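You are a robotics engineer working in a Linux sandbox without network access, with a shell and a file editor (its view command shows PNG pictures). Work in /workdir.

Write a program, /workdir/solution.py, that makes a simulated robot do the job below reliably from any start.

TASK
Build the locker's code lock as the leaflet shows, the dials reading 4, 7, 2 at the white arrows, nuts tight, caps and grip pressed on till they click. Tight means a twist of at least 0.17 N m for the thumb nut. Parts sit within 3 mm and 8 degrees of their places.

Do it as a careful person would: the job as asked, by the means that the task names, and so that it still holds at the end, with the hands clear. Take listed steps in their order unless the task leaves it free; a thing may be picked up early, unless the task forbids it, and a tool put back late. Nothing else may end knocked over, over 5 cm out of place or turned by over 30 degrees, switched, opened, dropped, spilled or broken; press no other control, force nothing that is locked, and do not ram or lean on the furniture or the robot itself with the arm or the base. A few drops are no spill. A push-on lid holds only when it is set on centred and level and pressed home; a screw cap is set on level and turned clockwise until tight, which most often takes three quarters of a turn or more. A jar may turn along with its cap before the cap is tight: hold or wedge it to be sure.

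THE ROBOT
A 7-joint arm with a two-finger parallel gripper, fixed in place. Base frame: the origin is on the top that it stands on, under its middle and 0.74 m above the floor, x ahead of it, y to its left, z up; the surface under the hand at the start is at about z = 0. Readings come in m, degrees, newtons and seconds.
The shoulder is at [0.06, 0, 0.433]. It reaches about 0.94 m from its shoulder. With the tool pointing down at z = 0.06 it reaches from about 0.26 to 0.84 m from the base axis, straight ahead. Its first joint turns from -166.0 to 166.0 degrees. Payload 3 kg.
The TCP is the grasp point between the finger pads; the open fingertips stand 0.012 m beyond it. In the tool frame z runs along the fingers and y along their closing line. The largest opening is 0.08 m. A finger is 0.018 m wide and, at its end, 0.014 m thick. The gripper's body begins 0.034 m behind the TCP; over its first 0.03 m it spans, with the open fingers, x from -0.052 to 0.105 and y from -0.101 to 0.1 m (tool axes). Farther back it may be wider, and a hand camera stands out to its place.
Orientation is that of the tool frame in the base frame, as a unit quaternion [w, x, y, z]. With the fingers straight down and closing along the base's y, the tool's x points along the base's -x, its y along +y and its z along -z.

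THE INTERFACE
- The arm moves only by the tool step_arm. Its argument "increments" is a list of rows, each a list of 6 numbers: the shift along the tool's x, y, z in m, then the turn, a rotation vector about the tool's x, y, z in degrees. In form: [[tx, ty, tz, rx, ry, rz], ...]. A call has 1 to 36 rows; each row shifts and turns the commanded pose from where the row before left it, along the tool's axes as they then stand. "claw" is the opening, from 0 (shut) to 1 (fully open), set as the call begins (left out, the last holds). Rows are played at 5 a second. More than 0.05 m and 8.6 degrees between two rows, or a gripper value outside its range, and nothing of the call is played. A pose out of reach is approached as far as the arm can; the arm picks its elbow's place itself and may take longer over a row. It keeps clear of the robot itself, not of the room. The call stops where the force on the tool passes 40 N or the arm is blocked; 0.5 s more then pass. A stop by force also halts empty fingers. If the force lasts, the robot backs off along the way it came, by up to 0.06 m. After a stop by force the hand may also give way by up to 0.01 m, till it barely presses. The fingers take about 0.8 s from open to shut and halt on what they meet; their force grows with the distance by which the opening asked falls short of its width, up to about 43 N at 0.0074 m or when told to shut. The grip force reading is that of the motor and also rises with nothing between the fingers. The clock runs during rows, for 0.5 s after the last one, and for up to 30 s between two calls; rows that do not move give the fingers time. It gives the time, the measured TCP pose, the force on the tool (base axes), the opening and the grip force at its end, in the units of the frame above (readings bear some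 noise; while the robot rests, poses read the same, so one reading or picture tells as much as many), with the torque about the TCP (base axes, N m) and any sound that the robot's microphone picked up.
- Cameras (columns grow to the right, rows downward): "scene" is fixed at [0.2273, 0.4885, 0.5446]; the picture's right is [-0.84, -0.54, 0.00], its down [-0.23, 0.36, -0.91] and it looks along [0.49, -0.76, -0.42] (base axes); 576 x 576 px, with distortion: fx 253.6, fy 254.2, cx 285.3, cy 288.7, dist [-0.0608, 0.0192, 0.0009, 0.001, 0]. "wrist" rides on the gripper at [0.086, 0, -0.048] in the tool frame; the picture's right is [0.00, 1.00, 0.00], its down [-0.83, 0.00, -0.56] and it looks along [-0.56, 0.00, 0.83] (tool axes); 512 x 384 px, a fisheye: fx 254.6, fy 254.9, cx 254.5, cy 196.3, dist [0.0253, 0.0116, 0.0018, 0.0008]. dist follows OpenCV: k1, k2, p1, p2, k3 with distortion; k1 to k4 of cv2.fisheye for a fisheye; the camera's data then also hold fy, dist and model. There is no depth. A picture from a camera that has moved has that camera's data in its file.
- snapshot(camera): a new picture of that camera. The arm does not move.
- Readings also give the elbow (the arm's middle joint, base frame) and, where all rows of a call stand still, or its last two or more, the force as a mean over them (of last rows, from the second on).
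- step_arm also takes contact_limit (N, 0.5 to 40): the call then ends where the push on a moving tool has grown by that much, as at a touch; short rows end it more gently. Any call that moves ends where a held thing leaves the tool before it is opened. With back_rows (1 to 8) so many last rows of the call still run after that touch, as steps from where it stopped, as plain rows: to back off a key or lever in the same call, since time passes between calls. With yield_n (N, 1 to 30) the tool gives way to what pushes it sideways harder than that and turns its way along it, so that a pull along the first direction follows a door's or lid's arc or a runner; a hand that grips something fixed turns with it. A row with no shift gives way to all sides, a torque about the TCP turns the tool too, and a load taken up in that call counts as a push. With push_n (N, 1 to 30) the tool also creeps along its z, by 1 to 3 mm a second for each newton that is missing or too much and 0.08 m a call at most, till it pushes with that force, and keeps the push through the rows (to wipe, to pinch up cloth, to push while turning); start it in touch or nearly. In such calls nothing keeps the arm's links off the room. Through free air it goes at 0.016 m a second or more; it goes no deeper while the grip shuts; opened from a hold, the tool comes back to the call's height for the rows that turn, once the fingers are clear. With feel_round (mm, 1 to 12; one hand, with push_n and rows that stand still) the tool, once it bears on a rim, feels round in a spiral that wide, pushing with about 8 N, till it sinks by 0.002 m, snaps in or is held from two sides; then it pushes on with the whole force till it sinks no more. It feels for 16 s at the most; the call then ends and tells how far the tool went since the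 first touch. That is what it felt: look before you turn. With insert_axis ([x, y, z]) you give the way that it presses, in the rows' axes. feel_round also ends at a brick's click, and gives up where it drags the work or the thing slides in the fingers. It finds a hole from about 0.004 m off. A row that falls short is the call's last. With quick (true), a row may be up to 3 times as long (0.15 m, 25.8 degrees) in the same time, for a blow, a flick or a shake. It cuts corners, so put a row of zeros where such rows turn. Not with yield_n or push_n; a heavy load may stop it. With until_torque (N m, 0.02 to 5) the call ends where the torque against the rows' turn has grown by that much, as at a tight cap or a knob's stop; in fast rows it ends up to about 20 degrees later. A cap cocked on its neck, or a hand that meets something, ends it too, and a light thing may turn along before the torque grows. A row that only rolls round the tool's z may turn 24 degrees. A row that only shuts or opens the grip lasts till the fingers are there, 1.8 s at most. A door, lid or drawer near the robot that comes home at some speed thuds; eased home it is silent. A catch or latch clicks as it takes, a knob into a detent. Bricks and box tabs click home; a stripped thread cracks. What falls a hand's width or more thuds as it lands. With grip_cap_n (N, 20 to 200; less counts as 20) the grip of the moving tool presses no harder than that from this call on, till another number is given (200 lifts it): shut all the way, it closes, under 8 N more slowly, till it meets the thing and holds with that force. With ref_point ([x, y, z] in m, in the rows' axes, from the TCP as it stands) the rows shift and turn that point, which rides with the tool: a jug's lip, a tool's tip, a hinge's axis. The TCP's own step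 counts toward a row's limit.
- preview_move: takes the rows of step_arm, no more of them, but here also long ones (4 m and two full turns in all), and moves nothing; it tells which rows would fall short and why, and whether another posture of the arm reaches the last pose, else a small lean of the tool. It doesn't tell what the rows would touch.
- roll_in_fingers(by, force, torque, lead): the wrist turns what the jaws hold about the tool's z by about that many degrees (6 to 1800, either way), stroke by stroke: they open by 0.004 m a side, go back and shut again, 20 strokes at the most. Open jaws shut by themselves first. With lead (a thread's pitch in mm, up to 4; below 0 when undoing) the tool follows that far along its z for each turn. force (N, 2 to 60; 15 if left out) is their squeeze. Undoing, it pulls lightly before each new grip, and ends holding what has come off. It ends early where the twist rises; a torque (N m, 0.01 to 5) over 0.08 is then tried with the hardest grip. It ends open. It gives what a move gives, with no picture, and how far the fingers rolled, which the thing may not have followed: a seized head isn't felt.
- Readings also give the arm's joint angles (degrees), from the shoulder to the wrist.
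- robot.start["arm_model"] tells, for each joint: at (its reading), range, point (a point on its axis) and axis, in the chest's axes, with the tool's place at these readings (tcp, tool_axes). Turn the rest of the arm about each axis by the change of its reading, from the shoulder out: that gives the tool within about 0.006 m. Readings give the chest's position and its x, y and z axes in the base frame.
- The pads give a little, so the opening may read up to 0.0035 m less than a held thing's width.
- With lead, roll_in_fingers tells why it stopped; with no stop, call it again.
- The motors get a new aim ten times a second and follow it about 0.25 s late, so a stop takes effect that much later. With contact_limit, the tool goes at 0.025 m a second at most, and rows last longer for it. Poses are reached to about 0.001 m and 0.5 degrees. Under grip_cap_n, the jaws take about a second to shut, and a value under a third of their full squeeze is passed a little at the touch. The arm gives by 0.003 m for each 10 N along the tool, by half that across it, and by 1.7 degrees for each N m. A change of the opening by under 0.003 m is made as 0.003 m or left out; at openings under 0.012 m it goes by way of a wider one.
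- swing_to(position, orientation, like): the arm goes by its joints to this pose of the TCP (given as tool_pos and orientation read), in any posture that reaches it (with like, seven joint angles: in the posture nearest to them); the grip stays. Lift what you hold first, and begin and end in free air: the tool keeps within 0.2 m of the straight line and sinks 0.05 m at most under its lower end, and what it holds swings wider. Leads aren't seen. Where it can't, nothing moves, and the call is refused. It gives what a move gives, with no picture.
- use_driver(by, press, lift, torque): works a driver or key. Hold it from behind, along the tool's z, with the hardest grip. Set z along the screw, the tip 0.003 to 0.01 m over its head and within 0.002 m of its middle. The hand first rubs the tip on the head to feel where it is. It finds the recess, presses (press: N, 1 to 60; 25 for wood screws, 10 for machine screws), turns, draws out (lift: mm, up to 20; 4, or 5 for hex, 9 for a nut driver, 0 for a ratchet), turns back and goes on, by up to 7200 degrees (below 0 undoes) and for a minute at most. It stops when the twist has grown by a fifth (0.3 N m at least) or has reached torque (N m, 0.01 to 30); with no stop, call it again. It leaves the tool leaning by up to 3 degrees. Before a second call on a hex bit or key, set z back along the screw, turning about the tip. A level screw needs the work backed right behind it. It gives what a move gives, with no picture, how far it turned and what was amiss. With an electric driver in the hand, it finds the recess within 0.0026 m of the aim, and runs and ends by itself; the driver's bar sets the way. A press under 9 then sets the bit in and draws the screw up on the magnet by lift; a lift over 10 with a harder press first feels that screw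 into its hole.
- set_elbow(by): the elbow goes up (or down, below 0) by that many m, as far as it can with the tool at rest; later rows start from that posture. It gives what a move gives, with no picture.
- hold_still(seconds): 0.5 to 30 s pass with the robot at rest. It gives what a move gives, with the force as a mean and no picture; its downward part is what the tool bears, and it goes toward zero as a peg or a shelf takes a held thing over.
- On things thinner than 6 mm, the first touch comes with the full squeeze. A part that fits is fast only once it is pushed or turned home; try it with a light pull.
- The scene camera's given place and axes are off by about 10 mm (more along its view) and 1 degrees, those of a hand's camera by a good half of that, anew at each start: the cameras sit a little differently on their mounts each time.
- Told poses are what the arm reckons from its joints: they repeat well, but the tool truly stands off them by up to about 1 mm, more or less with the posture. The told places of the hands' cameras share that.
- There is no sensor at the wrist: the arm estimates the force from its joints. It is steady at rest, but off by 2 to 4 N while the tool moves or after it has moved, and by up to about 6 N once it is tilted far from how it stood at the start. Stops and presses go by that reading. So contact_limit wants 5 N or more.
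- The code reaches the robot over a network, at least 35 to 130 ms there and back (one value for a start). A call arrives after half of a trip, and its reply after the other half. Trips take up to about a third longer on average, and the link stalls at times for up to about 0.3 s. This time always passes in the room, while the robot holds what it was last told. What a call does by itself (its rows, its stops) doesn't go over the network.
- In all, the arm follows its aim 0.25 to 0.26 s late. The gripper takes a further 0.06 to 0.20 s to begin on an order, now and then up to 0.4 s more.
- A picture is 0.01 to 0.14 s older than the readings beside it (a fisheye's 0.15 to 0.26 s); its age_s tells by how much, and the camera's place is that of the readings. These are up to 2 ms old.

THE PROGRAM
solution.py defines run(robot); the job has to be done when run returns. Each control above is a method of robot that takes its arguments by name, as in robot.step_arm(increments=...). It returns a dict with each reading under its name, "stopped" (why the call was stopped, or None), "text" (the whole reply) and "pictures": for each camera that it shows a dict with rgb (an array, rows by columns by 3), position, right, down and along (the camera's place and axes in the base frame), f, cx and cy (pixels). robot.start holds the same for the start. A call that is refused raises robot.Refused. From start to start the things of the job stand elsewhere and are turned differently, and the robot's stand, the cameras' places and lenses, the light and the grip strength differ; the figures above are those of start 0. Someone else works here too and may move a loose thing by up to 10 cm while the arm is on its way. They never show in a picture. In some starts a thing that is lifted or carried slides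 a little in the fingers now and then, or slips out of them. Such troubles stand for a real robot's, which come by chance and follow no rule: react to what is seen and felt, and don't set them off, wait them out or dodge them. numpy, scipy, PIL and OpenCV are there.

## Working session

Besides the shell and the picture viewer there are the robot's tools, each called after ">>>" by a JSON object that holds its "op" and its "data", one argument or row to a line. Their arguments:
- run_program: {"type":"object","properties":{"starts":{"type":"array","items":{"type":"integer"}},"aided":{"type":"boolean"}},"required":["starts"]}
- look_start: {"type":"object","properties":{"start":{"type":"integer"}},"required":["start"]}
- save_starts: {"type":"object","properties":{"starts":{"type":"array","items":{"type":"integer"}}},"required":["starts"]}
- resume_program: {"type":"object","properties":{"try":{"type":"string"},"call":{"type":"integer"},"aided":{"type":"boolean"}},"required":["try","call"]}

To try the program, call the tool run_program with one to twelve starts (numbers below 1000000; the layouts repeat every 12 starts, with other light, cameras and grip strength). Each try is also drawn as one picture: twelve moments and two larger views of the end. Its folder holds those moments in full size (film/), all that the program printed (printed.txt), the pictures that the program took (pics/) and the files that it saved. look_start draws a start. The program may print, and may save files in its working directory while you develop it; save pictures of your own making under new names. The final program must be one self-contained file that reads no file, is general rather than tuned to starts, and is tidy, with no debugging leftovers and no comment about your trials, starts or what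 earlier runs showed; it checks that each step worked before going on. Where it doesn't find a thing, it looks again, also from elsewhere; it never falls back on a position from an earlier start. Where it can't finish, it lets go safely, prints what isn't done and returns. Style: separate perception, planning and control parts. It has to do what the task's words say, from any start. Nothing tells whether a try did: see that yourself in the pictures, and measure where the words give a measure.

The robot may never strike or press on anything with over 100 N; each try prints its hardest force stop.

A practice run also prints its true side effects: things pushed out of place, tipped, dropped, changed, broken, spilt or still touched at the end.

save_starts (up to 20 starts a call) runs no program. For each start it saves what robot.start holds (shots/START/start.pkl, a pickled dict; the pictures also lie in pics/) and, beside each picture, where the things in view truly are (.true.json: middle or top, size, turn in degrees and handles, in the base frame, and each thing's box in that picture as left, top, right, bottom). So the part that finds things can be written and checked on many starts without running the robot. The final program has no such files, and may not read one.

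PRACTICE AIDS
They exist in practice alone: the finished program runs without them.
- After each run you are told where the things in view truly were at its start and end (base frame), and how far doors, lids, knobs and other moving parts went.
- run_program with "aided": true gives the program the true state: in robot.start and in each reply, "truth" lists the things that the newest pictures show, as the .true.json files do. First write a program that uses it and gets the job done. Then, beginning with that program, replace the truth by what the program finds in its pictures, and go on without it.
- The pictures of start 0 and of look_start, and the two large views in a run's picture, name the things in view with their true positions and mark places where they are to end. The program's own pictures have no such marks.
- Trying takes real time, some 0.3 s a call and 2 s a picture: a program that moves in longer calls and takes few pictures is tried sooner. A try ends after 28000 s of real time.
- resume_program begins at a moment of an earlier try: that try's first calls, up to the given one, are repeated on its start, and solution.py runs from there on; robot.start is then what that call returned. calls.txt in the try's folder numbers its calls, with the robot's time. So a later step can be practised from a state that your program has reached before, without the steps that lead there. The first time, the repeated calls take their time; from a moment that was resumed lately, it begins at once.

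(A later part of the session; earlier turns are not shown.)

```bash
cd /workdir; cat src/d_planning.py
```

```text
# ============================================================================ planning

SHOULDER = np.array([60.0, 0.0, 433.0])
UPPER_ARM, FOREARM, ELBOW_ASIDE, WRIST_BEHIND, WRIST_ASIDE = 316.0, 384.0, 82.5, 207.0, 88.0
LEAST_BEND = -31.0
STRETCH_RANGE = (218.0, 716.0)
HEADING_RANGE = (-108.0, 198.0)
TURNING_RANGE = (350.0, 620.0)
SWING_HEIGHT = 150.0
CAMERA_AT = (86.0, 0.0, -48.0)
PLINTH = Shape().block(-250, 145, -145, 228, 0, 105).barrel(100, 0, 500, at=SHOULDER[:2])
LEAFLET_SIDE = Shape().block(-900, 900, 0, 300, -500, 0)
LEAFLET_SIDE_AT = shift(y=BOARD[3] + 36) @ turn(x=65)
JAW_GAP, DRAG = 5.0, 25.0
HAND_CLEARANCE, LOAD_CLEARANCE = 9.0, 18.0
STEEP_LEANS = (-14, -8, 0, 8, 16, 24, 32, 40)


def tool_pose(place, heading, lean=0.0):
    """The tool with its camera looking along the heading, leaning so that the camera rises."""
    return shift(*place) @ turn(z=heading) @ turn(y=lean) @ np.diag([-1.0, 1.0, -1.0, 1.0])


def lean_of(tool):
    return 180 - tilt_of(tool)


def viewpoint(target, heading, lean, height, slant):
    """The tool's pose from which the camera sees the target from a height, slant off the vertical."""
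    eye = carry(shift(*target) @ turn(z=heading), (-height * np.tan(np.radians(slant)), 0, height))
    return tool_pose(eye - carry(tool_pose((0, 0, 0), heading, lean), CAMERA_AT), heading, lean)


def bearing_of(place):
    return np.degrees(np.arctan2(place[1] - SHOULDER[1], place[0] - SHOULDER[0]))


def distance_out(place):
    return length(place[:2] - SHOULDER[:2])


def place_at(bearing, distance, height):
    return carry(shift(*SHOULDER[:2]) @ turn(z=bearing), (distance, 0, height))


def heading_of(tool):
    """The tool's heading, counted in the turn that the last joint allows there."""
    middle = bearing_of(tool[:3, 3]) + np.mean(HEADING_RANGE)
    return middle + wrap(np.degrees(np.arctan2(-tool[0, 1], tool[1, 1])) - middle)


def twirl_of(tool):
    """The tool's heading, counted from the arm's bearing."""
    return heading_of(tool) - bearing_of(tool[:3, 3])


def turns_far(start, goal):
    return abs(twirl_of(goal) - twirl_of(start)) > 45


def moved_to(tool, place):
    """The tool at another place, turned as the arm's first joint turns it."""
    return shift(*place) @ turn(z=bearing_of(place) - bearing_of(tool[:3, 3])) @ shift(*-tool[:3, 3]) @ tool


def tool_for(joints):
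    """The tool's pose at the given joint angles."""
    return (shift(*SHOULDER) @ turn(z=joints[0]) @ turn(y=joints[1]) @ turn(z=joints[2]) @ shift(ELBOW_ASIDE, 0, UPPER_ARM)
            @ turn(y=joints[3]) @ shift(-ELBOW_ASIDE, 0, FOREARM) @ turn(z=joints[4]) @ turn(y=joints[5])
            @ shift(-WRIST_ASIDE, 0, WRIST_BEHIND) @ turn(z=joints[6]))


def posture_for(tool):
    """The joint angles, elbow up, for a tool that is about upright, and the wrist's distance from the shoulder."""
    flange = carry(tool, (0, 0, -WRIST_BEHIND)) - SHOULDER
    along = flange @ tool[:3, 2]
    across = np.sqrt(flange @ flange - along ** 2) - WRIST_ASIDE
    stretch, slope = np.hypot(along, across), np.degrees(np.arctan2(across, along))
    upper, fore = np.hypot(UPPER_ARM, ELBOW_ASIDE), np.hypot(FOREARM, ELBOW_ASIDE)

    def corner(near, far):
        """The angle between a link and the line from shoulder to wrist, its crank included."""
        cosine = (near ** 2 + stretch ** 2 - far ** 2) / (2 * near * stretch)
        return np.degrees(np.arccos(np.clip(cosine, -1, 1)) + np.arcsin(ELBOW_ASIDE / near))

    pitch, bend = 180 - slope - corner(upper, fore), slope - corner(fore, upper)
    return np.array([bearing_of(tool[:3, 3]), pitch, 0, 180 - pitch - bend, 0, bend, -twirl_of(tool)]), stretch


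def ease_of(tool):
    """One well within the arm's reach and its wrist's range, below zero outside them."""
    (*_, bend, roll), stretch = posture_for(tool)
    return min(1.0, (STRETCH_RANGE[1] - stretch) / 25, (stretch - STRETCH_RANGE[0]) / 40, (bend - LEAST_BEND) / 10,
               (-roll - HEADING_RANGE[0]) / 25, (HEADING_RANGE[1] + roll) / 15)


def leans_of(tool):
    """How far the fingers lean towards the robot, and to either side."""
    inward, sideways, _ = carry(turn(z=twirl_of(tool)), (np.degrees(np.arcsin(tool[2, 0])), 0, 0))
    return inward, abs(sideways)


def steady(tool):
    """Whether the wrist is bent enough to lean the tool that far without flipping over."""
    place, (inward, sideways) = tool[:3, 3], leans_of(tool)
    return lean_of(tool) < 18 or posture_for(tool_pose(place, bearing_of(place), inward))[0][5] > 5 + 0.7 * sideways


def path(corners, stride, swing=8.0):
    """Tool poses through the corners, without the first, on ways that curve round the robot's base."""
    poses = []
    for ends in zip(corners[:-1], corners[1:]):
        places = np.array([(bearing_of(tool[:3, 3]), distance_out(tool[:3, 3]), tool[2, 3]) for tool in ends])
        headings = np.array([heading_of(tool) for tool in ends])
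        leans = np.array([untwist(inverse(tool_pose(tool[:3, 3], heading)) @ tool)[3:]
                          for tool, heading in zip(ends, headings)])
        span = length((places[1] - places[0]) * (np.radians(places[:, 1].max()), 1, 1))
        angle = np.hypot(headings[1] - headings[0], length(leans[1] - leans[0]))
        count = max(1, int(np.ceil(max(span / stride, angle / swing))))
        for share in np.arange(1, count + 1) / count:
            mix = np.array([1 - share, share])
            poses.append(tool_pose(place_at(*(mix @ places)), mix @ headings) @ turn(*(mix @ leans)))
    return poses


def holds_of(kind, leans, tips):
    """The tool's poses, in a part's frame, in which it can hold the part."""
    holds = []
    for lean, place, heading in itertools.product(leans, kind.grasp_at, kind.headings or (0,)):
        sine, cosine = np.sin(np.radians(lean)), np.cos(np.radians(lean))
        height = tips + FINGER_TIP * cosine + FINGER_HALF_WIDTH * abs(sine)
        holds.append(shift(*place) @ turn(z=heading) @ tool_pose((7 * sine, 0, height), 0, lean))
    return holds


def pinches_of(part):
    """Where the jaws can close on a fallen part: the width, the place, the closing line, and what speaks against it.

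    Only a pinch across the part's axis can stand it up; the others serve to fetch it out of a corner.
    """
    kind, axis = part.kind, part.pose[:3, 2]
    for (width, place, line), side in itertools.product(kind.pinches, (1, -1)):
        if abs(part.pose[2, line]) < 0.5:
            yield width, carry(part.pose, place), side * part.pose[:3, line], abs(place[0]) / 40
    for heading in () if kind.long else np.degrees(np.arctan2(axis[1], axis[0])) + np.arange(0, 360, 15):
        closing = turn(z=heading)[:3, 1]
        if abs(closing @ axis) > 0.2:
            spans = (carry(part.pose, kind.hull) - part.middle) @ closing
            yield np.ptp(spans) + 1, part.middle + closing * (spans.min() + spans.max()) / 2, closing, 2.0
        else:
            yield kind.width, carry(part.pose, (0, 0, kind.waist)), closing, 0.0


def fallen_holds(part):
    """Ways to hold a fallen part: the width, and pairs of fault and tool pose, from the pads' middle to their rim."""
    spots = sorted((abs(x) / 4 + (z / 8) ** 2, x, z) for x in range(-6, 7, 3) for z in range(0, 13, 2))
    for width, place, (x, y, z), doubt in pinches_of(part):
        square = shift(*place) @ turn(z=np.degrees(np.arctan2(-x, y))) @ turn(x=np.degrees(np.arcsin(z)))
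        for lean in range(-24, 57, 8) if doubt < 2 else (0, 16):
            tool = square @ tool_pose((0, 0, 0), 0, lean)
            yield width, [(doubt + fault, tool @ shift(-across, 0, -deep)) for fault, across, deep in spots]


def releases(kind, held):
    """The ways to let a held part go over a level, the best first: fault, rank, pose and the pose it rocks into.

    With rank 0 it ends upright, with rank 1 on its side, with rank 2 on its head.
    """
    corners, ways = hand_shape(kind.width + 2 * JAW_GAP).corners(), []
    for lean in range(-28, 61, 4):
        pose = tool_pose((0, 0, 0), 0, lean) @ held
        pose = grounded(kind, turn(z=-yaw_of(pose)) @ shift(*-pose[:3, 3]) @ pose, 0)
        drop = max(0.0, -carry(pose @ inverse(held), corners)[:, 2].min())
        for rank, (rest, play) in enumerate(((0, kind.poise), (kind.lying, 70 - kind.poise), (180, kind.poise))):
            if abs(tilt_of(pose) - rest) <= play and drop < 8 and not (kind.long and rank):
                landing = grounded(kind, turn(z=np.degrees(np.arctan2(pose[1, 2], pose[0, 2]))) @ turn(y=rest), 0)
                fault = 10 * rank + 4 * abs(tilt_of(pose) - rest) / play + drop / 3 + abs(lean) / 40
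                ways.append((fault, rank, shift(z=drop) @ pose, landing))
    return sorted(ways, key=lambda way: way[0])


def centred(kind, held):
    """A part's pose in the tool's frame once the jaws have drawn it to their middle."""
    places = [carry(held, (*place, kind.tips)) for place in kind.grasp_at]
    return shift(y=-min(places, key=length)[1]) @ held


def wiggles(kind, tool, held, entered):
    """Tool poses to try where a part catches: shifts, mostly along the camera's view, and turns about the part."""
    ahead = turn(z=heading_of(tool))
    shifts = [shift(*carry(ahead, (x, y, 0))) @ tool for x, y in ((1.3, 0), (-1.3, 0), (0, 1.2), (0, -1.2), (2.5, 0), (-2.5, 0))]
    middle = levelled(tool @ held)
    turns = [middle @ turn(z=yaw) @ inverse(middle) @ tool
             for yaw in (() if kind.round else (0.7, -0.7) if kind.long else (3, -3, 6, -6))]
    return turns + shifts[:4] if entered else shifts + turns


def facing(wheel, bolt):
    """A wheel's pose, turned a little so that its notch faces the nearest finger of the bolt."""
    x, y, _ = min(carry(inverse(wheel) @ bolt, [(x, 22, 0) for x, _ in PINS]), key=length)
    return wheel @ turn(z=np.clip(np.degrees(np.arctan2(x, -y)), -6, 6))


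def alike(kind, pose):
    """The poses in which a part lies just as it does in this one."""
    return [pose @ turn(z=yaw) for yaw in (range(0, 360, 15) if kind.round else (0,))]


def around(place, reach):
    return place[0] - reach, place[0] + reach, place[1] - reach, place[1] + reach


class Bench:
    """What is known of the work place: the door, the parts built onto it, the loose ones and their battens."""

    def __init__(self, door):
        self.board = door
        self.door = Part(DOOR, door)
        self.built = []
        self.loose = []
        self.battens = {}
        self.failed = []
        self.last_seen = {}

    def things(self, skip=None):
        return [thing for thing in (self.door, *self.built, *self.loose, *self.battens.values()) if thing is not skip]

    def screens(self, skip=None):
        """The shapes that may hide a thing; the loose parts are left out, as they may have been moved."""
        return [(thing.kind.shape, thing.pose) for thing in (self.door, *self.built) if thing is not skip]

    def tops(self, skip=None):
        return np.vstack([thing.tops for thing in self.things(skip)])

    def move_door(self, pose):
        change = levelled(pose) @ inverse(self.door.pose)
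        for thing in (self.door, *self.built):
            thing.pose = change @ thing.pose

    def update(self, seen, judged):
        """Takes in the parts seen, in place of those that were judged anew or stood where they stand."""
        self.loose = [part for part in self.loose if part not in judged and not any(map(part.overlaps, seen))] + seen
        for part in seen:
            if part.kind in BATTENS and abs(part.place[2] - self.board[2, 3] - part.kind.rests[0]) < 3:
                self.battens.setdefault(part.kind, Part(BATTENS[part.kind], at_height(part.pose, self.board[2, 3])))

    def lacks(self, kind):
        """Whether fewer parts of the kind are known than the leaflet takes."""
        return sum(part.kind is kind for part in self.built + self.loose) < sum(step.kind is kind for step in STEPS)

    def merit(self, tool, hand, tops):
        """How good a pose is for the hand among the things' tops; minus infinity if it won't do."""
        ease = ease_of(tool)
        if ease < 0:
            return -np.inf
        corners = carry(tool, hand.corners())
        near = tops[(length(tops[:, :2] - tool[:2, 3], axis=1) < 150) & (tops[:, 2] > corners[:, 2].min() - 12)]
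        wrist = carry(tool, [(0, 0, -WRIST_BEHIND)])
        to_leaflet = LEAFLET_SIDE.distance(carry(inverse(self.board @ LEAFLET_SIDE_AT), np.vstack([wrist, corners])))
        gap = min(hand.distance(carry(inverse(tool), near)).min(initial=12), PLINTH.distance(corners).min(),
                  to_leaflet[0] - WRIST_ASIDE, to_leaflet.min())
        failures = sum(length(other[:3, 3] - tool[:3, 3]) < 70 and abs(heading_of(other) - heading_of(tool)) < 25
                       for other in self.failed)
        return ease + gap / 6 - 1.5 * failures if gap > 0.3 else -np.inf

    def reaches(self, part, pose, holds, lift, heading):
        """For each hold of the part in this pose, the best pose of the tool and its merit, the heading being liked."""
        hand, tops = hand_shape(part.kind.width + 2 * JAW_GAP), self.tops(part)
        for hold in holds:
            tools = [turned @ hold for turned in alike(part.kind, pose)]
            yield max(((self.merit(tool, hand, tops) - abs(heading_of(tool) - heading) / 400, tool)
                       for tool in tools if ease_of(shift(z=lift) @ tool) >= 0),
                      key=lambda pair: pair[0], default=(-np.inf, None))

    def takes(self, part, holds, heading):
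        """The ways to take the part up: merit, hold and the tool's pose."""
        return [(merit - lean_of(hold) / 16, hold, tool)
                for hold, (merit, tool) in zip(holds, self.reaches(part, part.pose, holds, 25, heading)) if np.isfinite(merit)]

    def transfer(self, part, takes, goal):
        """The best pair of tool poses that takes the part up in one of these ways and sets it at the goal, or None."""
        ends = self.reaches(part, goal, [hold for _, hold, _ in takes], 35, bearing_of(goal[:3, 3]) + np.mean(HEADING_RANGE))
        plans = best_first([(start + end, (up, down)) for (start, _, up), (end, down) in zip(takes, ends)])
        return plans[0] if plans else None

    def grasp_for(self, part, step, heading):
        """The best pair of tool poses that takes the part to the step's seat, or None."""
        takes = self.takes(part, holds_of(part.kind, part.kind.leans, part.kind.tips), heading)
        return self.transfer(part, takes, self.door.pose @ step.seat)

    def free_spots(self, part, room=45.0):
        """Poses on the bare board in which the part could stand, best with so much room around, the handiest first."""
        kind, others = part.kind, self.things(part)
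        tops = np.vstack([other.tops for other in others if other.kind is not DOOR]
                         + [carry(self.door.pose, grid(-130, 130, -75, 75, 10))])
        rated = []
        for place in carry(self.board, grid(*(np.array(BOARD) + (30, -30, 25, -25)), 20)):
            awkward = max(abs(distance_out(place) - 500) - 130, 0)
            if awkward > 70 or length(tops[:, :2] - place[:2], axis=1).min() < 28:
                continue
            for yaw in (0,) if kind.round else range(0, 360, 30):
                pose = shift(*place) @ turn(z=yaw_of(self.board) + yaw)
                x, y, _ = carry(inverse(self.board) @ pose, kind.foot).T
                edge = min(x.min() - BOARD[0], BOARD[1] - x.max(), y.min() - BOARD[2], BOARD[3] - y.max())
                gap = kind.shape.distance(carry(inverse(pose), tops) * (1, 1, 0) + (0, 0, 3)).min()
                if edge > 10 and gap > 15:
                    rated.append((min(gap, room) / 15 + min(edge, 30) / 30 - awkward / 30 - length(place - part.place) / 150, pose))
        return best_first(rated)

    def awkward_takes(self, part, heading):
        """The ways to take a part from far off or from a tight corner: with a leaning tool, or by its upper edge."""
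        kind = part.kind
        return (self.takes(part, holds_of(kind, STEEP_LEANS, kind.lowest_tips), heading)
                or self.takes(part, holds_of(kind, STEEP_LEANS, max(kind.lowest_tips, kind.face - 5)), heading))

    def way_aside(self, part, step, heading):
        """Tool poses that take the part to a spot on the board from which it can go to its seat; or None."""
        takes, there = self.awkward_takes(part, heading), part.pose
        for spot in self.free_spots(part)[:150] if takes else ():
            plan = self.transfer(part, takes, spot)
            part.pose = spot
            onward = plan and self.grasp_for(part, step, heading)
            part.pose = there
            if onward:
                return plan
        return None

    def in_the_way(self, part, heading):
        """The loose neighbour that keeps the hand from the part; the part itself if there is none."""
        others = sorted((other for other in self.loose if other is not part), key=lambda other: length(other.place - part.place))
        for other in () if self.awkward_takes(part, heading) else others[:3]:
            self.loose.remove(other)
            freed = self.awkward_takes(part, heading)
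            self.loose.append(other)
            if freed:
                return other
        return part

    def ways_down(self, part, start, held, spots):
        """Ways from the tool's start to set a held part on a spot, the best first: rank, tool pose, the part as it will lie."""
        hand, tops = hand_shape(part.kind.width + 2 * JAW_GAP), self.tops(part)
        spots = [turned for spot in spots[:600 if part.kind.headings else 50] for turned in alike(part.kind, spot)]
        for _, rank, pose, landing in releases(part.kind, held)[:5]:
            tools = ((spot, spot @ pose @ inverse(held)) for spot in spots)
            free = ((spot, tool) for spot, tool in tools if steady(tool) and self.merit(tool, hand, tops) > 1)
            yield from best_first([(-leans_of(tool)[1] / 10 - abs(twirl_of(tool) - twirl_of(start)) / 60,
                                    (rank, tool, Part(part.kind, spot @ landing))) for spot, tool in itertools.islice(free, 36)])

    def fallen_takes(self, part, skip):
        """The ways to take a fallen part, the most promising first: the rank of its best release, tool pose and opening."""
        tops, rated = np.vstack([self.tops(skip), carry(part.pose, part.kind.hull)]), []
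        tops = tops[length(tops[:, :2] - part.middle[:2], axis=1) < 170 + part.kind.radius]
        for (width, tools), slack in itertools.product(fallen_holds(part), (14, 7)):
            hand, middle = hand_shape(width + slack), tools[0][1]
            corners = hand.corners()
            for fault, tool in tools if steady(middle) and ease_of(shift(z=30) @ middle) >= 0 else ():
                aloft = GROUND.distance(carry(inverse(self.board) @ tool, corners)).min() > 0.5
                merit = self.merit(tool, hand, tops) if aloft else -np.inf
                if np.isfinite(merit):
                    merit += slack / 5 - fault - lean_of(tool) / 40 - leans_of(tool)[1] / 25
                    rated += [(merit - cost, (rank, tool, width + slack))
                              for cost, rank, _, _ in releases(part.kind, inverse(tool) @ part.pose)[:1]]
                    break
        return best_first(rated)

    def way_up(self, part):
        """An opening and tool poses that take a fallen part to the board, upright or easier to stand up; or None."""
        spots = self.free_spots(part, 110)
        for _, up, opening in self.fallen_takes(part, part)[:10]:
            for rank, down, landed in itertools.islice(self.ways_down(part, up, inverse(up) @ part.pose, spots), 0, 36, 2):
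                if rank == 0 or any(onward < rank for onward, _, _ in self.fallen_takes(landed, part)):
                    return opening, up, down
        return None

    def way_out(self, part):
        """The tool's pose with the shut fingertips on a cornered part, and a shift that drags it clear; or None."""
        hull, hand, tops, rated = carry(part.pose, part.kind.hull), hand_shape(0), self.tops(part), []
        top = np.r_[part.middle[:2], hull[:, 2].max() + FINGER_TIP]
        walls = tops[tops[:, 2] > hull[:, 2].min() + 4, :2]
        for way in circle(DRAG, 0, 12):
            now, soon, then = (length(walls - (top + share * way)[:2], axis=1).min(initial=60) for share in (0, 0.4, 1))
            for share, heading in itertools.product((0, 0.2), range(0, 360, 30)) if min(soon, then) > now else ():
                tool = tool_pose(top + share * way, heading)
                merit = min(self.merit(pose, hand, tops) for pose in (tool, shift(*way) @ tool))
                rated.append((merit + then / 5 - 3 * share, (tool, way)))
        return next(iter(best_first(rated)), None)

    def views(self, target, height, slants, heading):
        """Tool poses from which to look at the target; the first slant and the heading are preferred."""
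        hand, tops, rated = hand_shape(FULL_OPENING), self.tops(), []
        for slant, lean, swing in itertools.product(slants, (0, 15, 30, 40), range(-180, 180, 20)):
            if 14 <= slant + lean <= 45:
                tool = viewpoint(target, heading + swing, lean, height + 0.9 * lean, slant)
                rated.append((self.merit(tool, hand, tops) - lean / 30 - abs(slant - slants[0]) / 6 - abs(swing) / 200, tool))
        return best_first(rated)

    def turning_place(self, tool):
        """The nearest place at which the hand has room and reach to turn round."""
        place = tool[:3, 3]
        place = place_at(bearing_of(place), np.clip(distance_out(place), *TURNING_RANGE), place[2])
        x, y, z = carry(inverse(self.board), place)
        return carry(self.board, (x, min(y, BOARD[3] - 105), z))

    def swing_pose(self, tool, height):
        """An upright pose near the tool's, from or to which the arm can swing by its joints."""
        place = self.turning_place(at_height(tool, height))
        return tool_pose(place, bearing_of(place) + twirl_of(tool))

    def clear_heights(self, tools, load=None):
        """The heights at which the tool passes over all things; load holds a carried part's points in its frame."""
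        tops, body = self.tops(), hand_shape(FULL_OPENING).corners()
        ground = self.board[2, 3] + (BOLT.height + 8 if load is None else 0)
        reach = FULL_OPENING / 2 + 15 if load is None else min(abs(load[:, 1]).max(), FULL_OPENING / 2) + 15
        tips = list(itertools.product((-FINGER_HALF_WIDTH, FINGER_HALF_WIDTH), (-reach, reach), [FINGER_TIP]))
        heights = []
        for tool in tools:
            apart, needs = length(tops[:, :2] - tool[:2, 3], axis=1), []
            for points in (body[body[:, 2] <= -34], tips) + (() if load is None else (load,)):
                offsets = carry(tool, points) - tool[:3, 3]
                under = tops[apart < length(offsets[:, :2], axis=1).max() + 12, 2]
                clearance = LOAD_CLEARANCE if points is load else HAND_CLEARANCE
                needs.append(under.max(initial=ground) + clearance - offsets[:, 2].min())
            heights.append(max(needs))
        return np.array(heights)

    def route(self, start, goal, load=None):
        """Tool poses on a way over all things. A part is carried low, and turned where there is room."""
        place = self.turning_place(start)
        turning = [moved_to(start, place), moved_to(goal, place)] if turns_far(start, goal) else []
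        line = [start, *path([start, *turning, goal], 30.0 if load is None else 15.0)]
        rows = np.arange(len(line))
        straight = np.array([tool[2, 3] for tool in line])
        if load is not None:
            straight[1:-1] = 0
        needs = np.maximum(self.clear_heights(line, load), straight)
        heights = (needs - 18 * np.maximum(abs(rows - rows[:, None]) - 1, 0)).max(1)
        return [*map(at_height, line, heights), goal]
```

```bash
cd /workdir; cat src/e_arm.py; sed -n 1,290p src/f_job.py
```

```text
# ============================================================================ control

TOUCH, NUDGE = 6.0, 12.0
ATTEMPTS, PATIENCE = 12, 1200.0
SWINGS = (0, 120, -120)
PRESSES = (18.0, 30.0)
NUT_TWIST, NUT_STROKE, NUT_STROKES = 0.17, 200.0, 22


class Arm:
    """Moves the tool through poses and keeps the latest readings."""

    def __init__(self, robot):
        self.robot = robot
        self.heard = ''
        self.note(robot.start)

    def note(self, reply):
        w, x, y, z = reply['orientation']
        self.pose = shift(*(1000 * np.array(reply['tool_pos'])))
        self.pose[:3, :3] = Rotation.from_quat([x, y, z, w]).as_matrix()
        self.time = reply['time']
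        self.joints = np.array(reply['joint angles'], float)
        self.opening = 1000 * reply['opening']
        self.gripping = reply['gripper_force'] > 10
        self.torque = reply['torque'][2]
        self.stopped = reply['stopped']
        self.heard += ' '.join(line for line in reply['text'].splitlines() if line.startswith('heard'))

    def call(self, control, **arguments):
        try:
            self.note(getattr(self.robot, control)(**arguments))
        except self.robot.Refused as refusal:
            raise Setback(f'the robot refused a move: {refusal}') from refusal

    @property
    def skew(self):
        """How far the upper arm or the forearm has rolled out of the arm's usual posture."""
        return abs(self.joints[[2, 4]]).max()

    def off(self, goal):
        return length(self.pose[:3, 3] - goal[:3, 3])

    def follow(self, poses, **options):
        """Plays the poses, one a row. Tells whether the arm went through without a stop."""
        for first in range(0, max(len(poses) - 1, 1), 35):
            chain = [self.pose, *poses[first:first + 36]]
            steps = [untwist(inverse(before) @ after).round(4) for before, after in zip(chain, chain[1:])]
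            self.call('step_arm', increments=[(step / (1000, 1000, 1000, 1, 1, 1)).tolist() for step in steps], **options)
            if self.stopped:
                return False
        return True

    def move(self, *goals, stride=35.0, rest=1, **options):
        """Goes through the goals, by at most stride a row."""
        return self.follow(path([self.pose, *goals], stride) + [goals[-1]] * rest, **options)

    def travel(self, *goals, **options):
        """Goes through free air and comes to rest at the last goal, the elbow up."""
        self.move(*goals, rest=4, **options)
        if not self.stopped and 20 < abs(self.joints[2]) and self.skew < 80:
            self.call('set_elbow', by=0.2)
        if not self.stopped and 1.5 < self.off(goals[-1]) < 15:
            self.move(goals[-1], rest=4)
        if self.stopped or self.off(goals[-1]) > 3:
            raise Setback(self.stopped or 'the arm fell short')

    def swing(self, goal):
        """Goes by the joints, and so into the arm's usual posture; a skewed arm goes in stages."""
        start, (end, _) = self.joints, posture_for(goal)
        count = 1 + int(self.skew / 50)
        for stage in range(1, count + 1):
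            joints = start + (end - start) * stage / count
            tool = goal if stage == count else tool_for(joints)
            x, y, z, w = Rotation.from_matrix(tool[:3, :3]).as_quat()
            self.call('swing_to', position=(tool[:3, 3] / 1000).tolist(), orientation=[w, x, y, z], like=joints.tolist())
            if self.stopped:
                raise Setback(self.stopped)

    def lower(self, goal, above):
        """Lines up over the goal and goes down to it till the tool meets something. Returns the height left."""
        for height, stride in ((above + 4, 10), (above, 2.5)):
            if not self.move(shift(z=height) @ goal, stride=stride):
                raise Setback(self.stopped)
        return self.sink(goal, TOUCH)

    def sink(self, goal, limit):
        self.move(goal, stride=3, contact_limit=limit)
        return self.pose[2, 3] - goal[2, 3]

    def rise(self, height):
        self.move(shift(z=height) @ self.pose, stride=8)

    def push(self, force, **options):
        """Presses straight down with a force."""
        down = carry(inverse(self.pose), self.pose[:3, 3] - (0, 0, 1))
        self.follow([self.pose] * 12, push_n=force, insert_axis=down.tolist(), **options)

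    def roll(self, angle, pace):
        """Rolls about the tool's axis, clockwise for an angle above zero."""
        angles = np.linspace(0, angle, 1 + int(np.ceil(abs(angle) / pace)))[1:]
        if not self.follow([self.pose @ turn(z=reached) for reached in (*angles, angle)]):
            raise Setback(self.stopped)

    def jaws(self, opening):
        self.follow([self.pose] * 5, claw=min(opening / FULL_OPENING, 1.0))


class Job:
    """Goes through the leaflet's steps, checking each one and mending what goes wrong."""

    def __init__(self, robot):
        self.arm, self.eyes = Arm(robot), Eyes(robot)
        self.bench = None
        self.part = None
        self.held = None
        self.seated = {}
        self.fast = set()
        self.done = []

    # ------------------------------------------------------------------ moving and looking

    def load(self):
        return None if self.held is None else carry(self.held, self.part.kind.hull)

    def withdraw(self):
        """Rises straight up till the hand and what it holds are clear of all things."""
        arm = self.arm
        height = self.bench.clear_heights([arm.pose], self.load())[0]
        arm.move(at_height(arm.pose, max(height, arm.pose[2, 3])), stride=12)

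    def swing_round(self, goal):
        """Takes the empty hand up and swings it to a pose near the goal."""
        arm, bench = self.arm, self.bench
        height = SWING_HEIGHT + 1.5 * max(arm.skew - 60, 0)
        arm.move(*bench.route(arm.pose, bench.swing_pose(arm.pose, max(height, arm.pose[2, 3]))))
        for _ in range(4):
            if arm.pose[2, 3] < height - 10:
                arm.move(at_height(arm.pose, height))
        if arm.pose[2, 3] < (SWING_HEIGHT + height) / 2 - 10:
            raise Setback('the hand does not get high enough to swing')
        arm.swing(bench.swing_pose(goal, max(height, goal[2, 3])))

    def go(self, goal, **options):
        """Travels to the goal over all things, with whatever is in the hand."""
        arm = self.arm
        try:
            if self.held is None and (arm.skew > 40 or turns_far(arm.pose, goal)):
                self.swing_round(goal)
            arm.travel(*self.bench.route(arm.pose, goal, self.load()), **options)
        except Setback:
            if self.held is None:
                self.bench.failed.append(goal)
            raise

    def look(self):
        return self.eyes.look(self.arm.pose, self.arm.opening)

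    def look_at(self, target, height, slants, swing=0.0):
        """A picture of the target, taken with the empty hand wide open."""
        for rise in (0, 40, -25):
            views = self.bench.views(target, height + rise, slants, heading_of(self.arm.pose) + swing)
            if views:
                self.go(views[0], claw=1.0)
                return self.look()
        raise Setback('there is no place to look from')

    def find_door(self):
        """Finds the door from afar, then calibrates the hand's camera on it."""
        arm = self.arm
        rough, _ = spot_door(self.eyes.overview(), (100, 900, -700, 700))
        places = [rough[:3, 3], *(place_at(bearing, 480, 0) for bearing in (0, 50, -50))]
        for place, swing in itertools.product(places, (0, 60)):
            arm.travel(at_height(arm.pose, 340), claw=1.0)
            arm.swing(at_height(viewpoint(place, bearing_of(place) + swing, 15, 300, 5), 340))
            door = locate_door(self.look(), around(place, 300))
            if door is None:
                continue
            self.bench = Bench(door)
            arm.swing(self.bench.swing_pose(tool_pose(door[:3, 3], heading_of(arm.pose)), 2 * SWING_HEIGHT))
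            views = [view for x, heading in ((-100, 90), (100, 90), (0, 180), (100, 270), (-100, 270), (0, 0))
                     for view in self.bench.views(carry(door, (x, 0, 20)), 170, (22, 14, 35), yaw_of(door) + heading)[:1]]
            pictures = []
            for view in sorted(views, key=heading_of):
                self.go(view)
                pictures.append(self.look())
            door = self.eyes.calibrate(pictures, door)
            if door is not None:
                self.bench = Bench(door)
                return
        raise Setback('the door was not found')

    def find_door_again(self):
        """Finds the door, with all that is built onto it, after it has been shifted."""
        bench = self.bench
        built = [(part.kind.shape, inverse(bench.door.pose) @ part.pose) for part in bench.built]
        for swing in SWINGS:
            picture = self.look_at(bench.door.place, 250, (14, 24, 0), swing)
            door = locate_door(picture, around(bench.door.place, 300), built)
            if door is not None:
                bench.move_door(at_height(door, bench.door.place[2]))
                return

    def review(self, picture, box):
        """Brings the list of loose parts up to date with what a picture shows in a box of the board's frame."""
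        bench = self.bench
        screens = bench.screens()
        judged = [part for part in bench.loose if in_view(picture, part, screens)]
        bench.update(spot_parts(picture, bench.board, box, screens, judged), judged)

    def survey(self, kinds):
        """Looks over the board, and again from elsewhere, till all parts of the kinds are known."""
        bench = self.bench
        rounds = ((250, 0, grid(-280, 280, 30, 30, 280)), (190, 180, grid(-340, 340, -55, 115, 170)))
        for height, swing, spots in rounds:
            targets = list(carry(bench.board, spots))
            while targets and any(map(bench.lacks, kinds)):
                targets.sort(key=lambda target: length(target - self.arm.pose[:3, 3]))
                with contextlib.suppress(Setback):
                    self.review(self.look_at(targets.pop(0), height, (24, 14, 35), swing), WHOLE_BOARD)

    def see_fallen(self, kind, pictures, place, reach, hints=()):
        bench = self.bench
        box = around(carry(inverse(bench.board), place), reach)
        return spot_fallen(pictures, kind, bench.board, box, bench.screens(), bench.things(), hints)

    def examine(self, part):
        """Looks from all sides at a part that seems to have fallen; returns it as it is found there, or None."""
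        kind = part.kind
        pictures = [self.look_at(part.middle, 170 if kind.long else 125, (32, 24, 40, 14), swing) for swing in (0, 120, 120)]
        part = self.see_fallen(kind, pictures, part.middle, 20, [part])
        return Part(kind, flipped(kind, part.pose)) if part is not None and upside_down(pictures, part) else part

    def search(self, kind, places):
        """Looks at the places in turn for missing parts of a kind, and stands those that have fallen on the board."""
        for place in places:
            part = None
            with contextlib.suppress(Setback):
                if self.bench.lacks(kind):
                    pictures = [self.look_at(place, 210, (14, 24, 0, 35))]
                    self.review(pictures[0], WHOLE_BOARD)
                if self.bench.lacks(kind):
                    pictures.append(self.look_at(place, 170, (30, 22, 38), 120))
                    part = self.see_fallen(kind, pictures, place, 100)
                    part = part and self.examine(part)
            if part is not None:
                self.retrieve(part)

    def gather(self, kind):
        """Makes sure that all parts of a kind are known, looking first where one was last seen."""
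        bench = self.bench
        last = bench.last_seen.pop(kind, None)
        if last is not None:
            self.search(kind, [np.r_[last[:2], bench.board[2, 3]]])
        self.survey([kind])
        start = self.arm.pose[:3, 3] if last is None else last
        self.search(kind, sorted(carry(bench.board, grid(-375, 375, -160, 140, 150)), key=lambda place: length(place - start)))

    def inspect(self, part):
        """Looks at a part from straight above; returns it as it is found there."""
        bench, kind = self.bench, part.kind
        bench.last_seen[kind] = part.place
        for swing in (0, 120):
            picture = self.look_at(part.place, 170 if kind.long else 125, (0, 8, -8, 16, -16, 25), swing)
            self.review(picture, around(carry(inverse(bench.board), part.place), 60 + kind.radius))
            found = next((other for other in bench.loose if other.kind is kind and length(other.place - part.place) < 15), None)
            if found is not None and not stands_upright(picture, found, bench.screens()):
                bench.loose.remove(found)
            if found not in bench.loose:
                fallen = bench.lacks(kind) and self.examine(found or part)
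                if fallen:
                    self.retrieve(fallen)
                raise Setback(f'the {kind.name} does not stand where it was seen')
            part = found
            pose = orient(picture, part, bench.screens()) if kind in (WHEEL, DIAL) else part.pose
            if pose is not None:
                part.pose = pose
                return part
        raise Setback(f'the turn of the {kind.name} could not be read')

    def see_door(self, picture, seat, screens=()):
        """Brings the door's pose up to date, most exactly at a seat; the screens may hide some of it."""
        bench = self.bench
        pose, quality = refine([picture], DOOR.shape, bench.door.pose, (0.4, 0.4, 0.15, 0.05, 0.05, 0.2), (7, 5, 4, 3, 2, 1.5, 1.5),
                               bench.screens(bench.door) + list(screens), bench.door.pose @ seat)
        if quality < 0.55:
            raise DoorMoved('the door is not where it was')
        bench.move_door(levelled(pose @ seat) @ inverse(seat))

    # ------------------------------------------------------------------ handling

    def reach_round(self, part, tool, proud=0.0):
        """Lowers the open jaws over a part, which may stand proud of its place."""
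        arm, kind = self.arm, part.kind
        if arm.lower(tool, kind.height + proud - kind.lowest_tips + 2) > 2.5 and arm.sink(tool, TOUCH) > 2.5 or arm.off(tool) > 4:
            self.bench.failed.append(tool)
            raise Setback(f'the fingers met something beside the {kind.name}')
        if arm.stopped:
            arm.rise(1)

    def hover(self, part, tool):
        """Takes the open jaws to just over a grasp of a part. Returns a picture from there."""
        kind = part.kind
        self.go(shift(z=kind.height - kind.lowest_tips + 10) @ tool, claw=(kind.width + 2 * JAW_GAP) / FULL_OPENING)
        return self.look()

    def grasp(self, part, tool):
        """Takes a loose part with the tool at this pose, after a last look at it."""
        kind, picture = part.kind, self.hover(part, tool)
        pose, quality = fit_standing(picture, part, self.bench.screens(), self.bench.board)
        if quality < kind.least - 0.1 or length(pose[:2, 3] - part.place[:2]) > 5:
            raise Setback(f'the {kind.name} has been moved')
        tool, part.pose = pose @ inverse(part.pose) @ tool, pose
        self.reach_round(part, tool)
        self.arm.jaws(0)
        self.bench.loose.remove(part)
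        self.part, self.held = part, centred(kind, inverse(self.arm.pose) @ pose)
        self.check_grip(kind)

    def check_grip(self, kind):
        if not -4 < self.arm.opening - kind.width < 2:
            raise Setback(f'the {kind.name} is not in the fingers as it should be')

    def see_held(self, picture):
        """Measures how the part sits in the fingers."""
        kind = self.part.kind
        self.check_grip(kind)
        held, quality = fit_held(picture, kind, self.held)
        if quality < kind.least - 0.15 or tilt_of(held @ inverse(self.held)) > 5:
            raise Setback(f'the {kind.name} has shifted in the fingers')
        self.held = held

    def let_go(self):
        """Opens the jaws a little and lifts them clear."""
        self.arm.jaws(self.arm.opening + 9)
        self.held = None
        self.withdraw()

    def set_down(self, tool):
        """Puts the part in the hand on the board, with the tool at this pose."""
        part = self.part
        self.go(shift(z=LOAD_CLEARANCE) @ tool)
        if self.arm.sink(shift(z=-3) @ tool, TOUCH) > 6:
            self.arm.sink(shift(z=-3) @ tool, NUDGE)
        part.pose = at_height(levelled(self.arm.pose @ self.held), self.bench.board[2, 3])
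        self.bench.loose.append(part)
        self.let_go()

    def set_aside(self, part):
        """Shifts a part to a spot from which it can go to its seat."""
        step = next(step for step in STEPS if step.kind is part.kind and step not in self.seated)
        way = self.bench.way_aside(part, step, heading_of(self.arm.pose))
        if way is None:
            raise Setback(f'the {part.kind.name} lies where it cannot be taken')
        self.grasp(part, way[0])
        self.set_down(way[1])

    def drag_out(self, part):
        """Presses the shut fingertips on a part that the jaws can't get round, and drags it clear."""
        arm, way = self.arm, self.bench.way_out(part)
        if way is None:
            raise Setback(f'the {part.kind.name} lies where it cannot be taken')
        tool, pull = way
        self.go(shift(z=20) @ tool, claw=0.0)
        arm.lower(shift(z=-4) @ tool, 9)
        arm.move(shift(*pull) @ arm.pose, stride=2.5, contact_limit=NUDGE)
        self.withdraw()

    def retrieve(self, part):
        """Takes a fallen part and sets it on the board, upright if that can be done in one go."""
        arm, bench, kind = self.arm, self.bench, part.kind
        print(f'a {kind.name} has fallen and is taken up again')
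        bench.last_seen[kind] = part.place
        way = bench.way_up(part)
        if way is None:
            self.drag_out(part)
            raise Setback(f'the {kind.name} had to be dragged out of a corner')
        opening, up, down = way
        bench.loose.append(part)
        try:
            self.go(shift(z=kind.height + 20) @ up, claw=opening / FULL_OPENING)
            self.reach_round(part, up)
        finally:
            bench.loose.remove(part)
        arm.jaws(0)
        if arm.opening < 6:
            raise Setback(f'the fingers missed the {kind.name}')
        self.part, self.held = part, inverse(up) @ part.pose
        self.set_down(down)

    def pick_up(self, step):
        """Takes a part for the step, first shifting it or a neighbour if need be. Returns the tool's pose at the seat."""
        bench, kind = self.bench, step.kind
        self.gather(kind)
        parts = [part for part in bench.loose if part.kind is kind]
        if not parts:
            raise Setback(f'no {kind.name} was found')
        part = min(parts, key=lambda part: length(part.place - bench.door.place))
```

```bash
cd /workdir; sed -n 290,571p src/f_job.py; cat dev/tumble.py; cat dev/x13.py
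```

```text
        part = min(parts, key=lambda part: length(part.place - bench.door.place))
        for _ in range(3):
            part = self.inspect(part)
            plan = bench.grasp_for(part, step, heading_of(self.arm.pose))
            if plan is not None:
                self.grasp(part, plan[0])
                return plan[1]
            other = bench.in_the_way(part, heading_of(self.arm.pose))
            self.set_aside(part if other is part else self.inspect(other))
        raise Setback(f'there is no way to take the {kind.name} to its seat')

    # ------------------------------------------------------------------ placing

    def seat_of(self, step):
        """Where the step's part belongs; the grip goes with the bolt, which has some play."""
        if step.kind is GRIP:
            return self.seated[STEPS[0]].pose @ inverse(BOLT_SEAT) @ step.seat
        return self.bench.door.pose @ step.seat

    def aim(self, step, tool):
        """Holds the part over its seat and looks. Returns the tool's pose with the part seated."""
        self.go(shift(z=step.rise + LOAD_CLEARANCE) @ tool)
        picture = self.look()
        self.see_held(picture)
        in_hand = [(step.kind.shape, picture.tool @ self.held)]
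        self.see_door(picture, step.seat, in_hand)
        bolt = self.seated.get(STEPS[0])
        if step.kind is GRIP:
            bolt.pose = fit_post(picture, self.bench.door.pose @ BOLT_SEAT, self.bench.screens(bolt) + in_hand)
        goal = self.seat_of(step)
        if step.kind is WHEEL:
            bolt.pose = fit_bolt(picture, bolt.pose, self.bench.screens(bolt) + in_hand)
            goal = facing(goal, bolt.pose)
        if not step.kind.round:
            tool = turn(z=yaw_of(goal) - yaw_of(tool @ self.held)) @ tool
        return shift(*(goal[:3, 3] - (tool @ self.held)[:3, 3])) @ tool

    def insert(self, step, tool):
        """Lowers the part into its place, feeling about where it catches. Tells whether it went in."""
        arm, kind = self.arm, step.kind
        deep = shift(z=-2) @ tool
        left = arm.lower(deep, step.rise + 4) - 2
        for _ in range(3):
            self.check_grip(kind)
            if left > kind.proud + 1.5:
                left = arm.sink(deep, NUDGE) - 2
            if left <= kind.proud + 1.5:
                return True
            for trial in wiggles(kind, deep, self.held, left < step.rise - 1.4):
                arm.move(at_height(trial, arm.pose[2, 3] + 2), stride=3)
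                now = arm.sink(trial, TOUCH) - 2
                self.check_grip(kind)
                if now < left - 1.2:
                    deep, left = trial, now
                    break
            else:
                break
        if left > kind.proud + 1.5:
            arm.move(at_height(deep, arm.pose[2, 3] + 1), stride=3)
            arm.push(NUDGE, feel_round=4)
        return arm.pose[2, 3] - tool[2, 3] <= kind.proud + 1.5

    def straighten(self, step, pose):
        """Turns the part in the jaws from its pose to that of its seat; the bolt is shifted too."""
        seat, start = self.seat_of(step), shift(*pose[:3, 3])
        end = shift(*seat[:2, 3], pose[2, 3]) if step.kind is BOLT else start
        self.arm.move(end @ turn(z=yaw_of(seat) - yaw_of(pose)) @ inverse(start) @ self.arm.pose, rest=3)

    def place(self, step):
        """Takes a part and sets it on its seat."""
        kind, tool = step.kind, self.pick_up(step)
        for _ in range(2):
            tool = self.aim(step, tool)
            if self.insert(step, tool):
                break
        else:
            raise Setback(f'{step.name} would not go in')
        self.check_grip(kind)
        if kind in (WHEEL, DIAL):
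            self.straighten(step, self.arm.pose @ self.held)
        self.part.pose = self.seat_of(step)
        self.seated[step] = self.part
        self.bench.built.append(self.part)
        self.let_go()

    # ------------------------------------------------------------------ fastening

    def try_twist(self, angle):
        """Turns on in small steps. Returns the torque read where the nut's corners press the jaws apart."""
        arm, readings = self.arm, []
        for _ in range(10):
            arm.roll(angle / 10, 8)
            readings.append((arm.opening, arm.torque))
        openings, torques = np.transpose(readings)
        start = np.argmax(openings[2:] - openings[:-2])
        return torques[start:start + 3].mean()

    def stroke(self):
        """Grips the nut and turns. Returns the angle turned and, if the nut stood fast, the torque read."""
        arm = self.arm
        arm.jaws(0)
        self.check_grip(NUT)
        narrowest = arm.opening
        for turned in np.linspace(0, NUT_STROKE, 5)[1:]:
            arm.roll(NUT_STROKE / 4, 13)
            narrowest = min(narrowest, arm.opening)
            if arm.opening > narrowest + 0.3:
                return turned + 40, self.try_twist(40)
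        return NUT_STROKE, None

    def screw_on(self, step):
        """Runs the nut down its stud, stroke by stroke, and tightens it. Tells whether the twist was enough."""
        arm, nut, idle = self.arm, self.seated[step], []

        def grasp_pose():
            place = carry(self.seat_of(step), (0, 0, NUT.tips + FINGER_TIP + 1.5))
            return tool_pose(place, bearing_of(place) + np.mean(HEADING_RANGE))

        self.see_door(self.hover(nut, shift(z=NUT.proud) @ grasp_pose()), step.seat)
        self.reach_round(nut, grasp_pose(), NUT.proud)
        arm.roll(-NUT_STROKE / 2, 20)
        for _ in range(NUT_STROKES):
            turned, torque = self.stroke()
            arm.jaws(NUT.width + 2 * JAW_GAP)
            idle.append(arm.torque)
            arm.roll(-turned, 20)
            if torque is not None and torque - np.mean(idle) > NUT_TWIST + 0.02:
                print(f'{step.name} stands a twist of {torque - np.mean(idle):.2f} N m')
                return True
        return False

    def press_on(self, step):
        """Presses a cap or the grip home with the shut fingertips. Tells whether it clicked."""
        arm, kind = self.arm, step.kind
        over = tool_pose(carry(self.seat_of(step), (0, 0, kind.face + FINGER_TIP)), heading_of(arm.pose))
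        self.go(shift(z=12) @ over, claw=0.0)
        arm.lower(shift(z=-2) @ over, kind.proud + 5)
        for force in PRESSES:
            if 'snap' not in arm.heard:
                arm.push(force)
        if 'snap' not in arm.heard:
            arm.move(shift(z=-8) @ arm.pose, stride=0.7)
        arm.push(TOUCH)
        arm.rise(6)
        return 'snap' in arm.heard

    # ------------------------------------------------------------------ checking

    def see_seated(self, step, swing):
        """The pose in which the step's part is seen to sit, or None."""
        bench, kind, part = self.bench, step.kind, self.seated[step]
        picture = self.look_at(part.place, 170 if kind.long else 125, (30, 22, 38) if kind.round else (0, 8, 16), swing)
        self.see_door(picture, step.seat)
        spreads = (1 if kind is GRIP else 0.3,) * 2 + (3, 0.01, 0.01) if kind.round else (2, 2, 0.3, 0.01, 0.01)
        pose, quality = max((fit_part(picture, Part(kind, shift(z=lift) @ self.seat_of(step)), bench.screens(part), spreads)
                             for lift in {0, kind.proud / 2, kind.proud}), key=lambda fit: fit[1])
        if quality < kind.least - 0.1:
            return None
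        return orient(picture, Part(kind, pose), bench.screens(part)) if kind in (WHEEL, DIAL) else pose

    def trim(self, step):
        """Takes hold of a seated part and sets it straight."""
        bench, part = self.bench, self.seated[step]
        plan = bench.grasp_for(part, step, heading_of(self.arm.pose))
        if plan is not None:
            tool = inverse(bench.door.pose) @ plan[0]
            self.see_door(self.hover(part, shift(z=10) @ plan[0]), step.seat)
            self.reach_round(part, bench.door.pose @ tool)
            self.arm.jaws(0)
            self.straighten(step, part.pose)
            self.let_go()

    def confirm(self, step):
        """Checks by eye, from other sides too, that the part sits in its place, and mends it if not."""
        part, kind, seen = self.seated[step], step.kind, []
        for swing in SWINGS:
            pose = self.see_seated(step, swing)
            if pose is None:
                continue
            error = untwist(inverse(self.seat_of(step)) @ pose)
            if (step.askew(error) or step in self.done and not step.fulfilled(error)) and not seen:
                part.pose = pose if kind is BOLT else self.seat_of(step) @ turn(z=error[5])
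                self.trim(step)
            elif step.fulfilled(error):
                part.pose = pose
                return
            seen.append(pose)
        if step in self.fast and not seen:
            return
        if kind.round:
            self.fast.discard(step)
        elif len(seen) != 1 and step not in self.done:
            self.unseat(step, seen)
        raise Setback(f'{step.name} is not seen in its place')

    def unseat(self, step, poses=()):
        """Counts a part as loose again, at the last of the poses in which it was seen, or else as missing."""
        self.bench.built.remove(self.seated.pop(step))
        self.bench.loose += [Part(step.kind, pose) for pose in poses[-1:]]
        self.bench.last_seen[step.kind] = self.seat_of(step)[:3, 3]

    # ------------------------------------------------------------------ the whole job

    def fit(self, step):
        """Carries a step through from wherever it stands."""
        loosely_set = step.kind.round and step in self.seated and step not in self.fast
        if loosely_set and all(self.see_seated(step, swing) is None for swing in SWINGS):
            self.unseat(step)
        if step not in self.seated:
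            self.arm.heard = ''
            self.place(step)
        if step.kind.round and step not in self.fast:
            fast = self.screw_on(step) if step.kind is NUT else 'snap' in self.arm.heard or self.press_on(step)
            self.withdraw()
            if not fast:
                raise Setback(f'{step.name} is not fast yet')
            self.fast.add(step)
        self.confirm(step)

    def free_hand(self):
        """Sets down what the hand holds and lifts it clear."""
        arm, bench = self.arm, self.bench
        if self.held is None and arm.opening > 1.5 and arm.gripping:
            self.let_go()
        self.withdraw()
        if self.held is not None and arm.opening > 5:
            _, tool, _ = next(bench.ways_down(self.part, arm.pose, self.held, bench.free_spots(self.part)), (None,) * 3)
            if tool is None:
                raise Setback(f'there is no room to set the {self.part.kind.name} down')
            self.set_down(tool)
        elif self.held is not None:
            bench.last_seen[self.part.kind] = arm.pose[:3, 3]
            self.held = None

    def persist(self, step):
        """Tries a step several times over. Tells whether it is done."""
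        setback, deadline = None, self.arm.time + PATIENCE
        for _ in range(ATTEMPTS):
            if self.arm.time > deadline:
                break
            try:
                if setback is not None:
                    self.free_hand()
                if isinstance(setback, DoorMoved):
                    self.find_door_again()
                self.fit(step)
                return True
            except Setback as trouble:
                setback = trouble
                print(f'{step.name}: {trouble}')
        return False

    def build(self):
        self.find_door()
        self.survey(KINDS)
        for step in STEPS[len(self.done):]:
            if not self.persist(step):
                return
            self.done.append(step)
        for step in STEPS:
            if step.kind is DIAL and not self.persist(step):
                self.done.remove(step)

    def finish(self):
        """Lets go safely, takes the hand clear and tells how the job stands."""
        if self.bench is not None:
            for _ in range(3):
                with contextlib.suppress(Setback):
                    self.free_hand()
                    self.go(self.bench.swing_pose(self.arm.pose, SWING_HEIGHT + 50))
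                    break
        missing = [step.name for step in STEPS if step not in self.done]
        print('Not done: ' + ', '.join(missing) if missing else 'The lock is built.')


def run(robot):
    job = Job(robot)
    try:
        job.build()
    except Setback as setback:
        print(setback)
    job.finish()
exec(open('/workdir/dev/off.py').read())
import re
from multiprocessing import Pool
ALL={k.name:k for k in (*KINDS,DOOR)}
def bench_of(run,step):
    st=S(run,step); b=Bench(st[2]); b.door.pose=st[3]
    b.loose=[Part(ALL[n],T) for n,T in st[4]]; b.built=[Part(ALL[n],T) for n,T in st[5]]
    b.battens={(BOLT if n=='b' else COVER):Part(BATTENS[BOLT if n=='b' else COVER],T) for n,T in st[6]}
    return b
def case(c):
    run,name=c; step=[s.name for s in STEPS].index(name); kind=STEPS[step].kind
    b=bench_of(run,step); txt=open(glob.glob('runs/%s*'%run)[0]+'/log.txt').read()
    part=min((p for p in b.loose if p.kind is kind),key=lambda p:length(p.place-b.door.place)); b.loose.remove(part)
    m=re.search(r'DROP %s (\S+) (\S+)'%name,txt); xy=np.array([float(m.group(1)),float(m.group(2))]) if m else np.array([160.,120])
    t=txt[m.end():] if m else txt.split('left the tool')[1+2]
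    ps=[P(run,'p'+n) for n in re.findall(r'pic (\d+) search',t)[:2]]
    t0=time.time(); p=spot_fallen(ps,kind,b.board,around(xy,100),b.screens(),b.things(),[])
    out='%s %s %.0fs '%(run,name,time.time()-t0)
    if p is None: return out+'NONE'
    out+='%s rpy %s q%.2f'%(carry(inverse(b.board),p.middle).round(0),Rotation.from_matrix((inverse(b.board)@p.pose)[:3,:3]).as_euler('ZYX',degrees=True).round(0),fit_fallen(ps,p,b.screens())[1])
    t0=time.time(); w=b.way_up(p)
    if w: out+=' o%.0f hold %s lean %.0f -> %.0f tilt %.0f'%(w[0],carry(inverse(p.pose),w[1][:3,3]).round(0),lean_of(w[1]),lean_of(w[2]),tilt_of(w[2]@inverse(w[1])@p.pose))
    else:
        w=b.way_out(p); out+=' takes %d drag %s'%(len(b.fallen_takes(p,p)),w and (inverse(b.board)[:3,:3]@w[1]).round())
    return out+' %.0fs'%(time.time()-t0)
if __name__=='__main__':
    cases=[('034_start%d'%s,'the bolt') for s in (101,102,103,104,106,109)]+[('034_start%d'%s,'the cover') for s in (100,105,107,108)]+[('034_start106','the grip'),('034_start107','the left nut'),('034_start109','the left cap'),('034_start100','the middle cap')]
    with Pool(2) as pool:
        for o in pool.imap(case,cases): print(o,flush=True)

# practice only: lets go of parts at random points of their way, to exercise the recovery
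X = {'job': None, 'left': None, 'plan': None, 'rng': None}
_init = Job.__init__
def init(self, robot):
    _init(self, robot); X['job'] = self
    rng = X['rng'] = np.random.default_rng(int(robot.start['pictures']['wrist']['rgb'].sum()) % 100003)
    groups = [[0, 4], [1, 2, 3], [5, 6], [7, 8, 9], [10, 11, 12], [13]]
    X['plan'] = {int(rng.choice(g)) for g in groups}
Job.__init__ = init
_aim = Job.aim
def aim(self, step, tool):
    i = STEPS.index(step)
    if i in X['plan']:
        X['plan'].discard(i)
        goal = shift(z=step.rise + LOAD_CLEARANCE) @ tool
        rows = path([self.arm.pose, *self.bench.route(self.arm.pose, goal, self.load())], 35.0)
        near = [k for k, T in enumerate(rows) if length(T[:2, 3] - goal[:2, 3]) < 190] or [len(rows) - 1]
        k = int(X['rng'].choice(near))
        self.arm.follow(rows[:k + 1])
        log('  DROP', step.name, fmt(carry(inverse(self.bench.board), (self.arm.pose @ self.held)[:3, 3])))
        self.arm.follow([rows[min(k + 1, len(rows) - 1)]] * 3, claw=min(1, (self.arm.opening + 7) / 80))
        self.arm.rise(12); self.arm.jaws(0)
        raise Setback('dropped on purpose')
    return _aim(self, step, tool)
Job.aim = aim
Job.screw_on = lambda self, step: True
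_ful = Step.fulfilled
Step.fulfilled = lambda self, e: length(e[:2]) < 2.8 and e[2] > 3 if self.kind is NUT else _ful(self, e)
```

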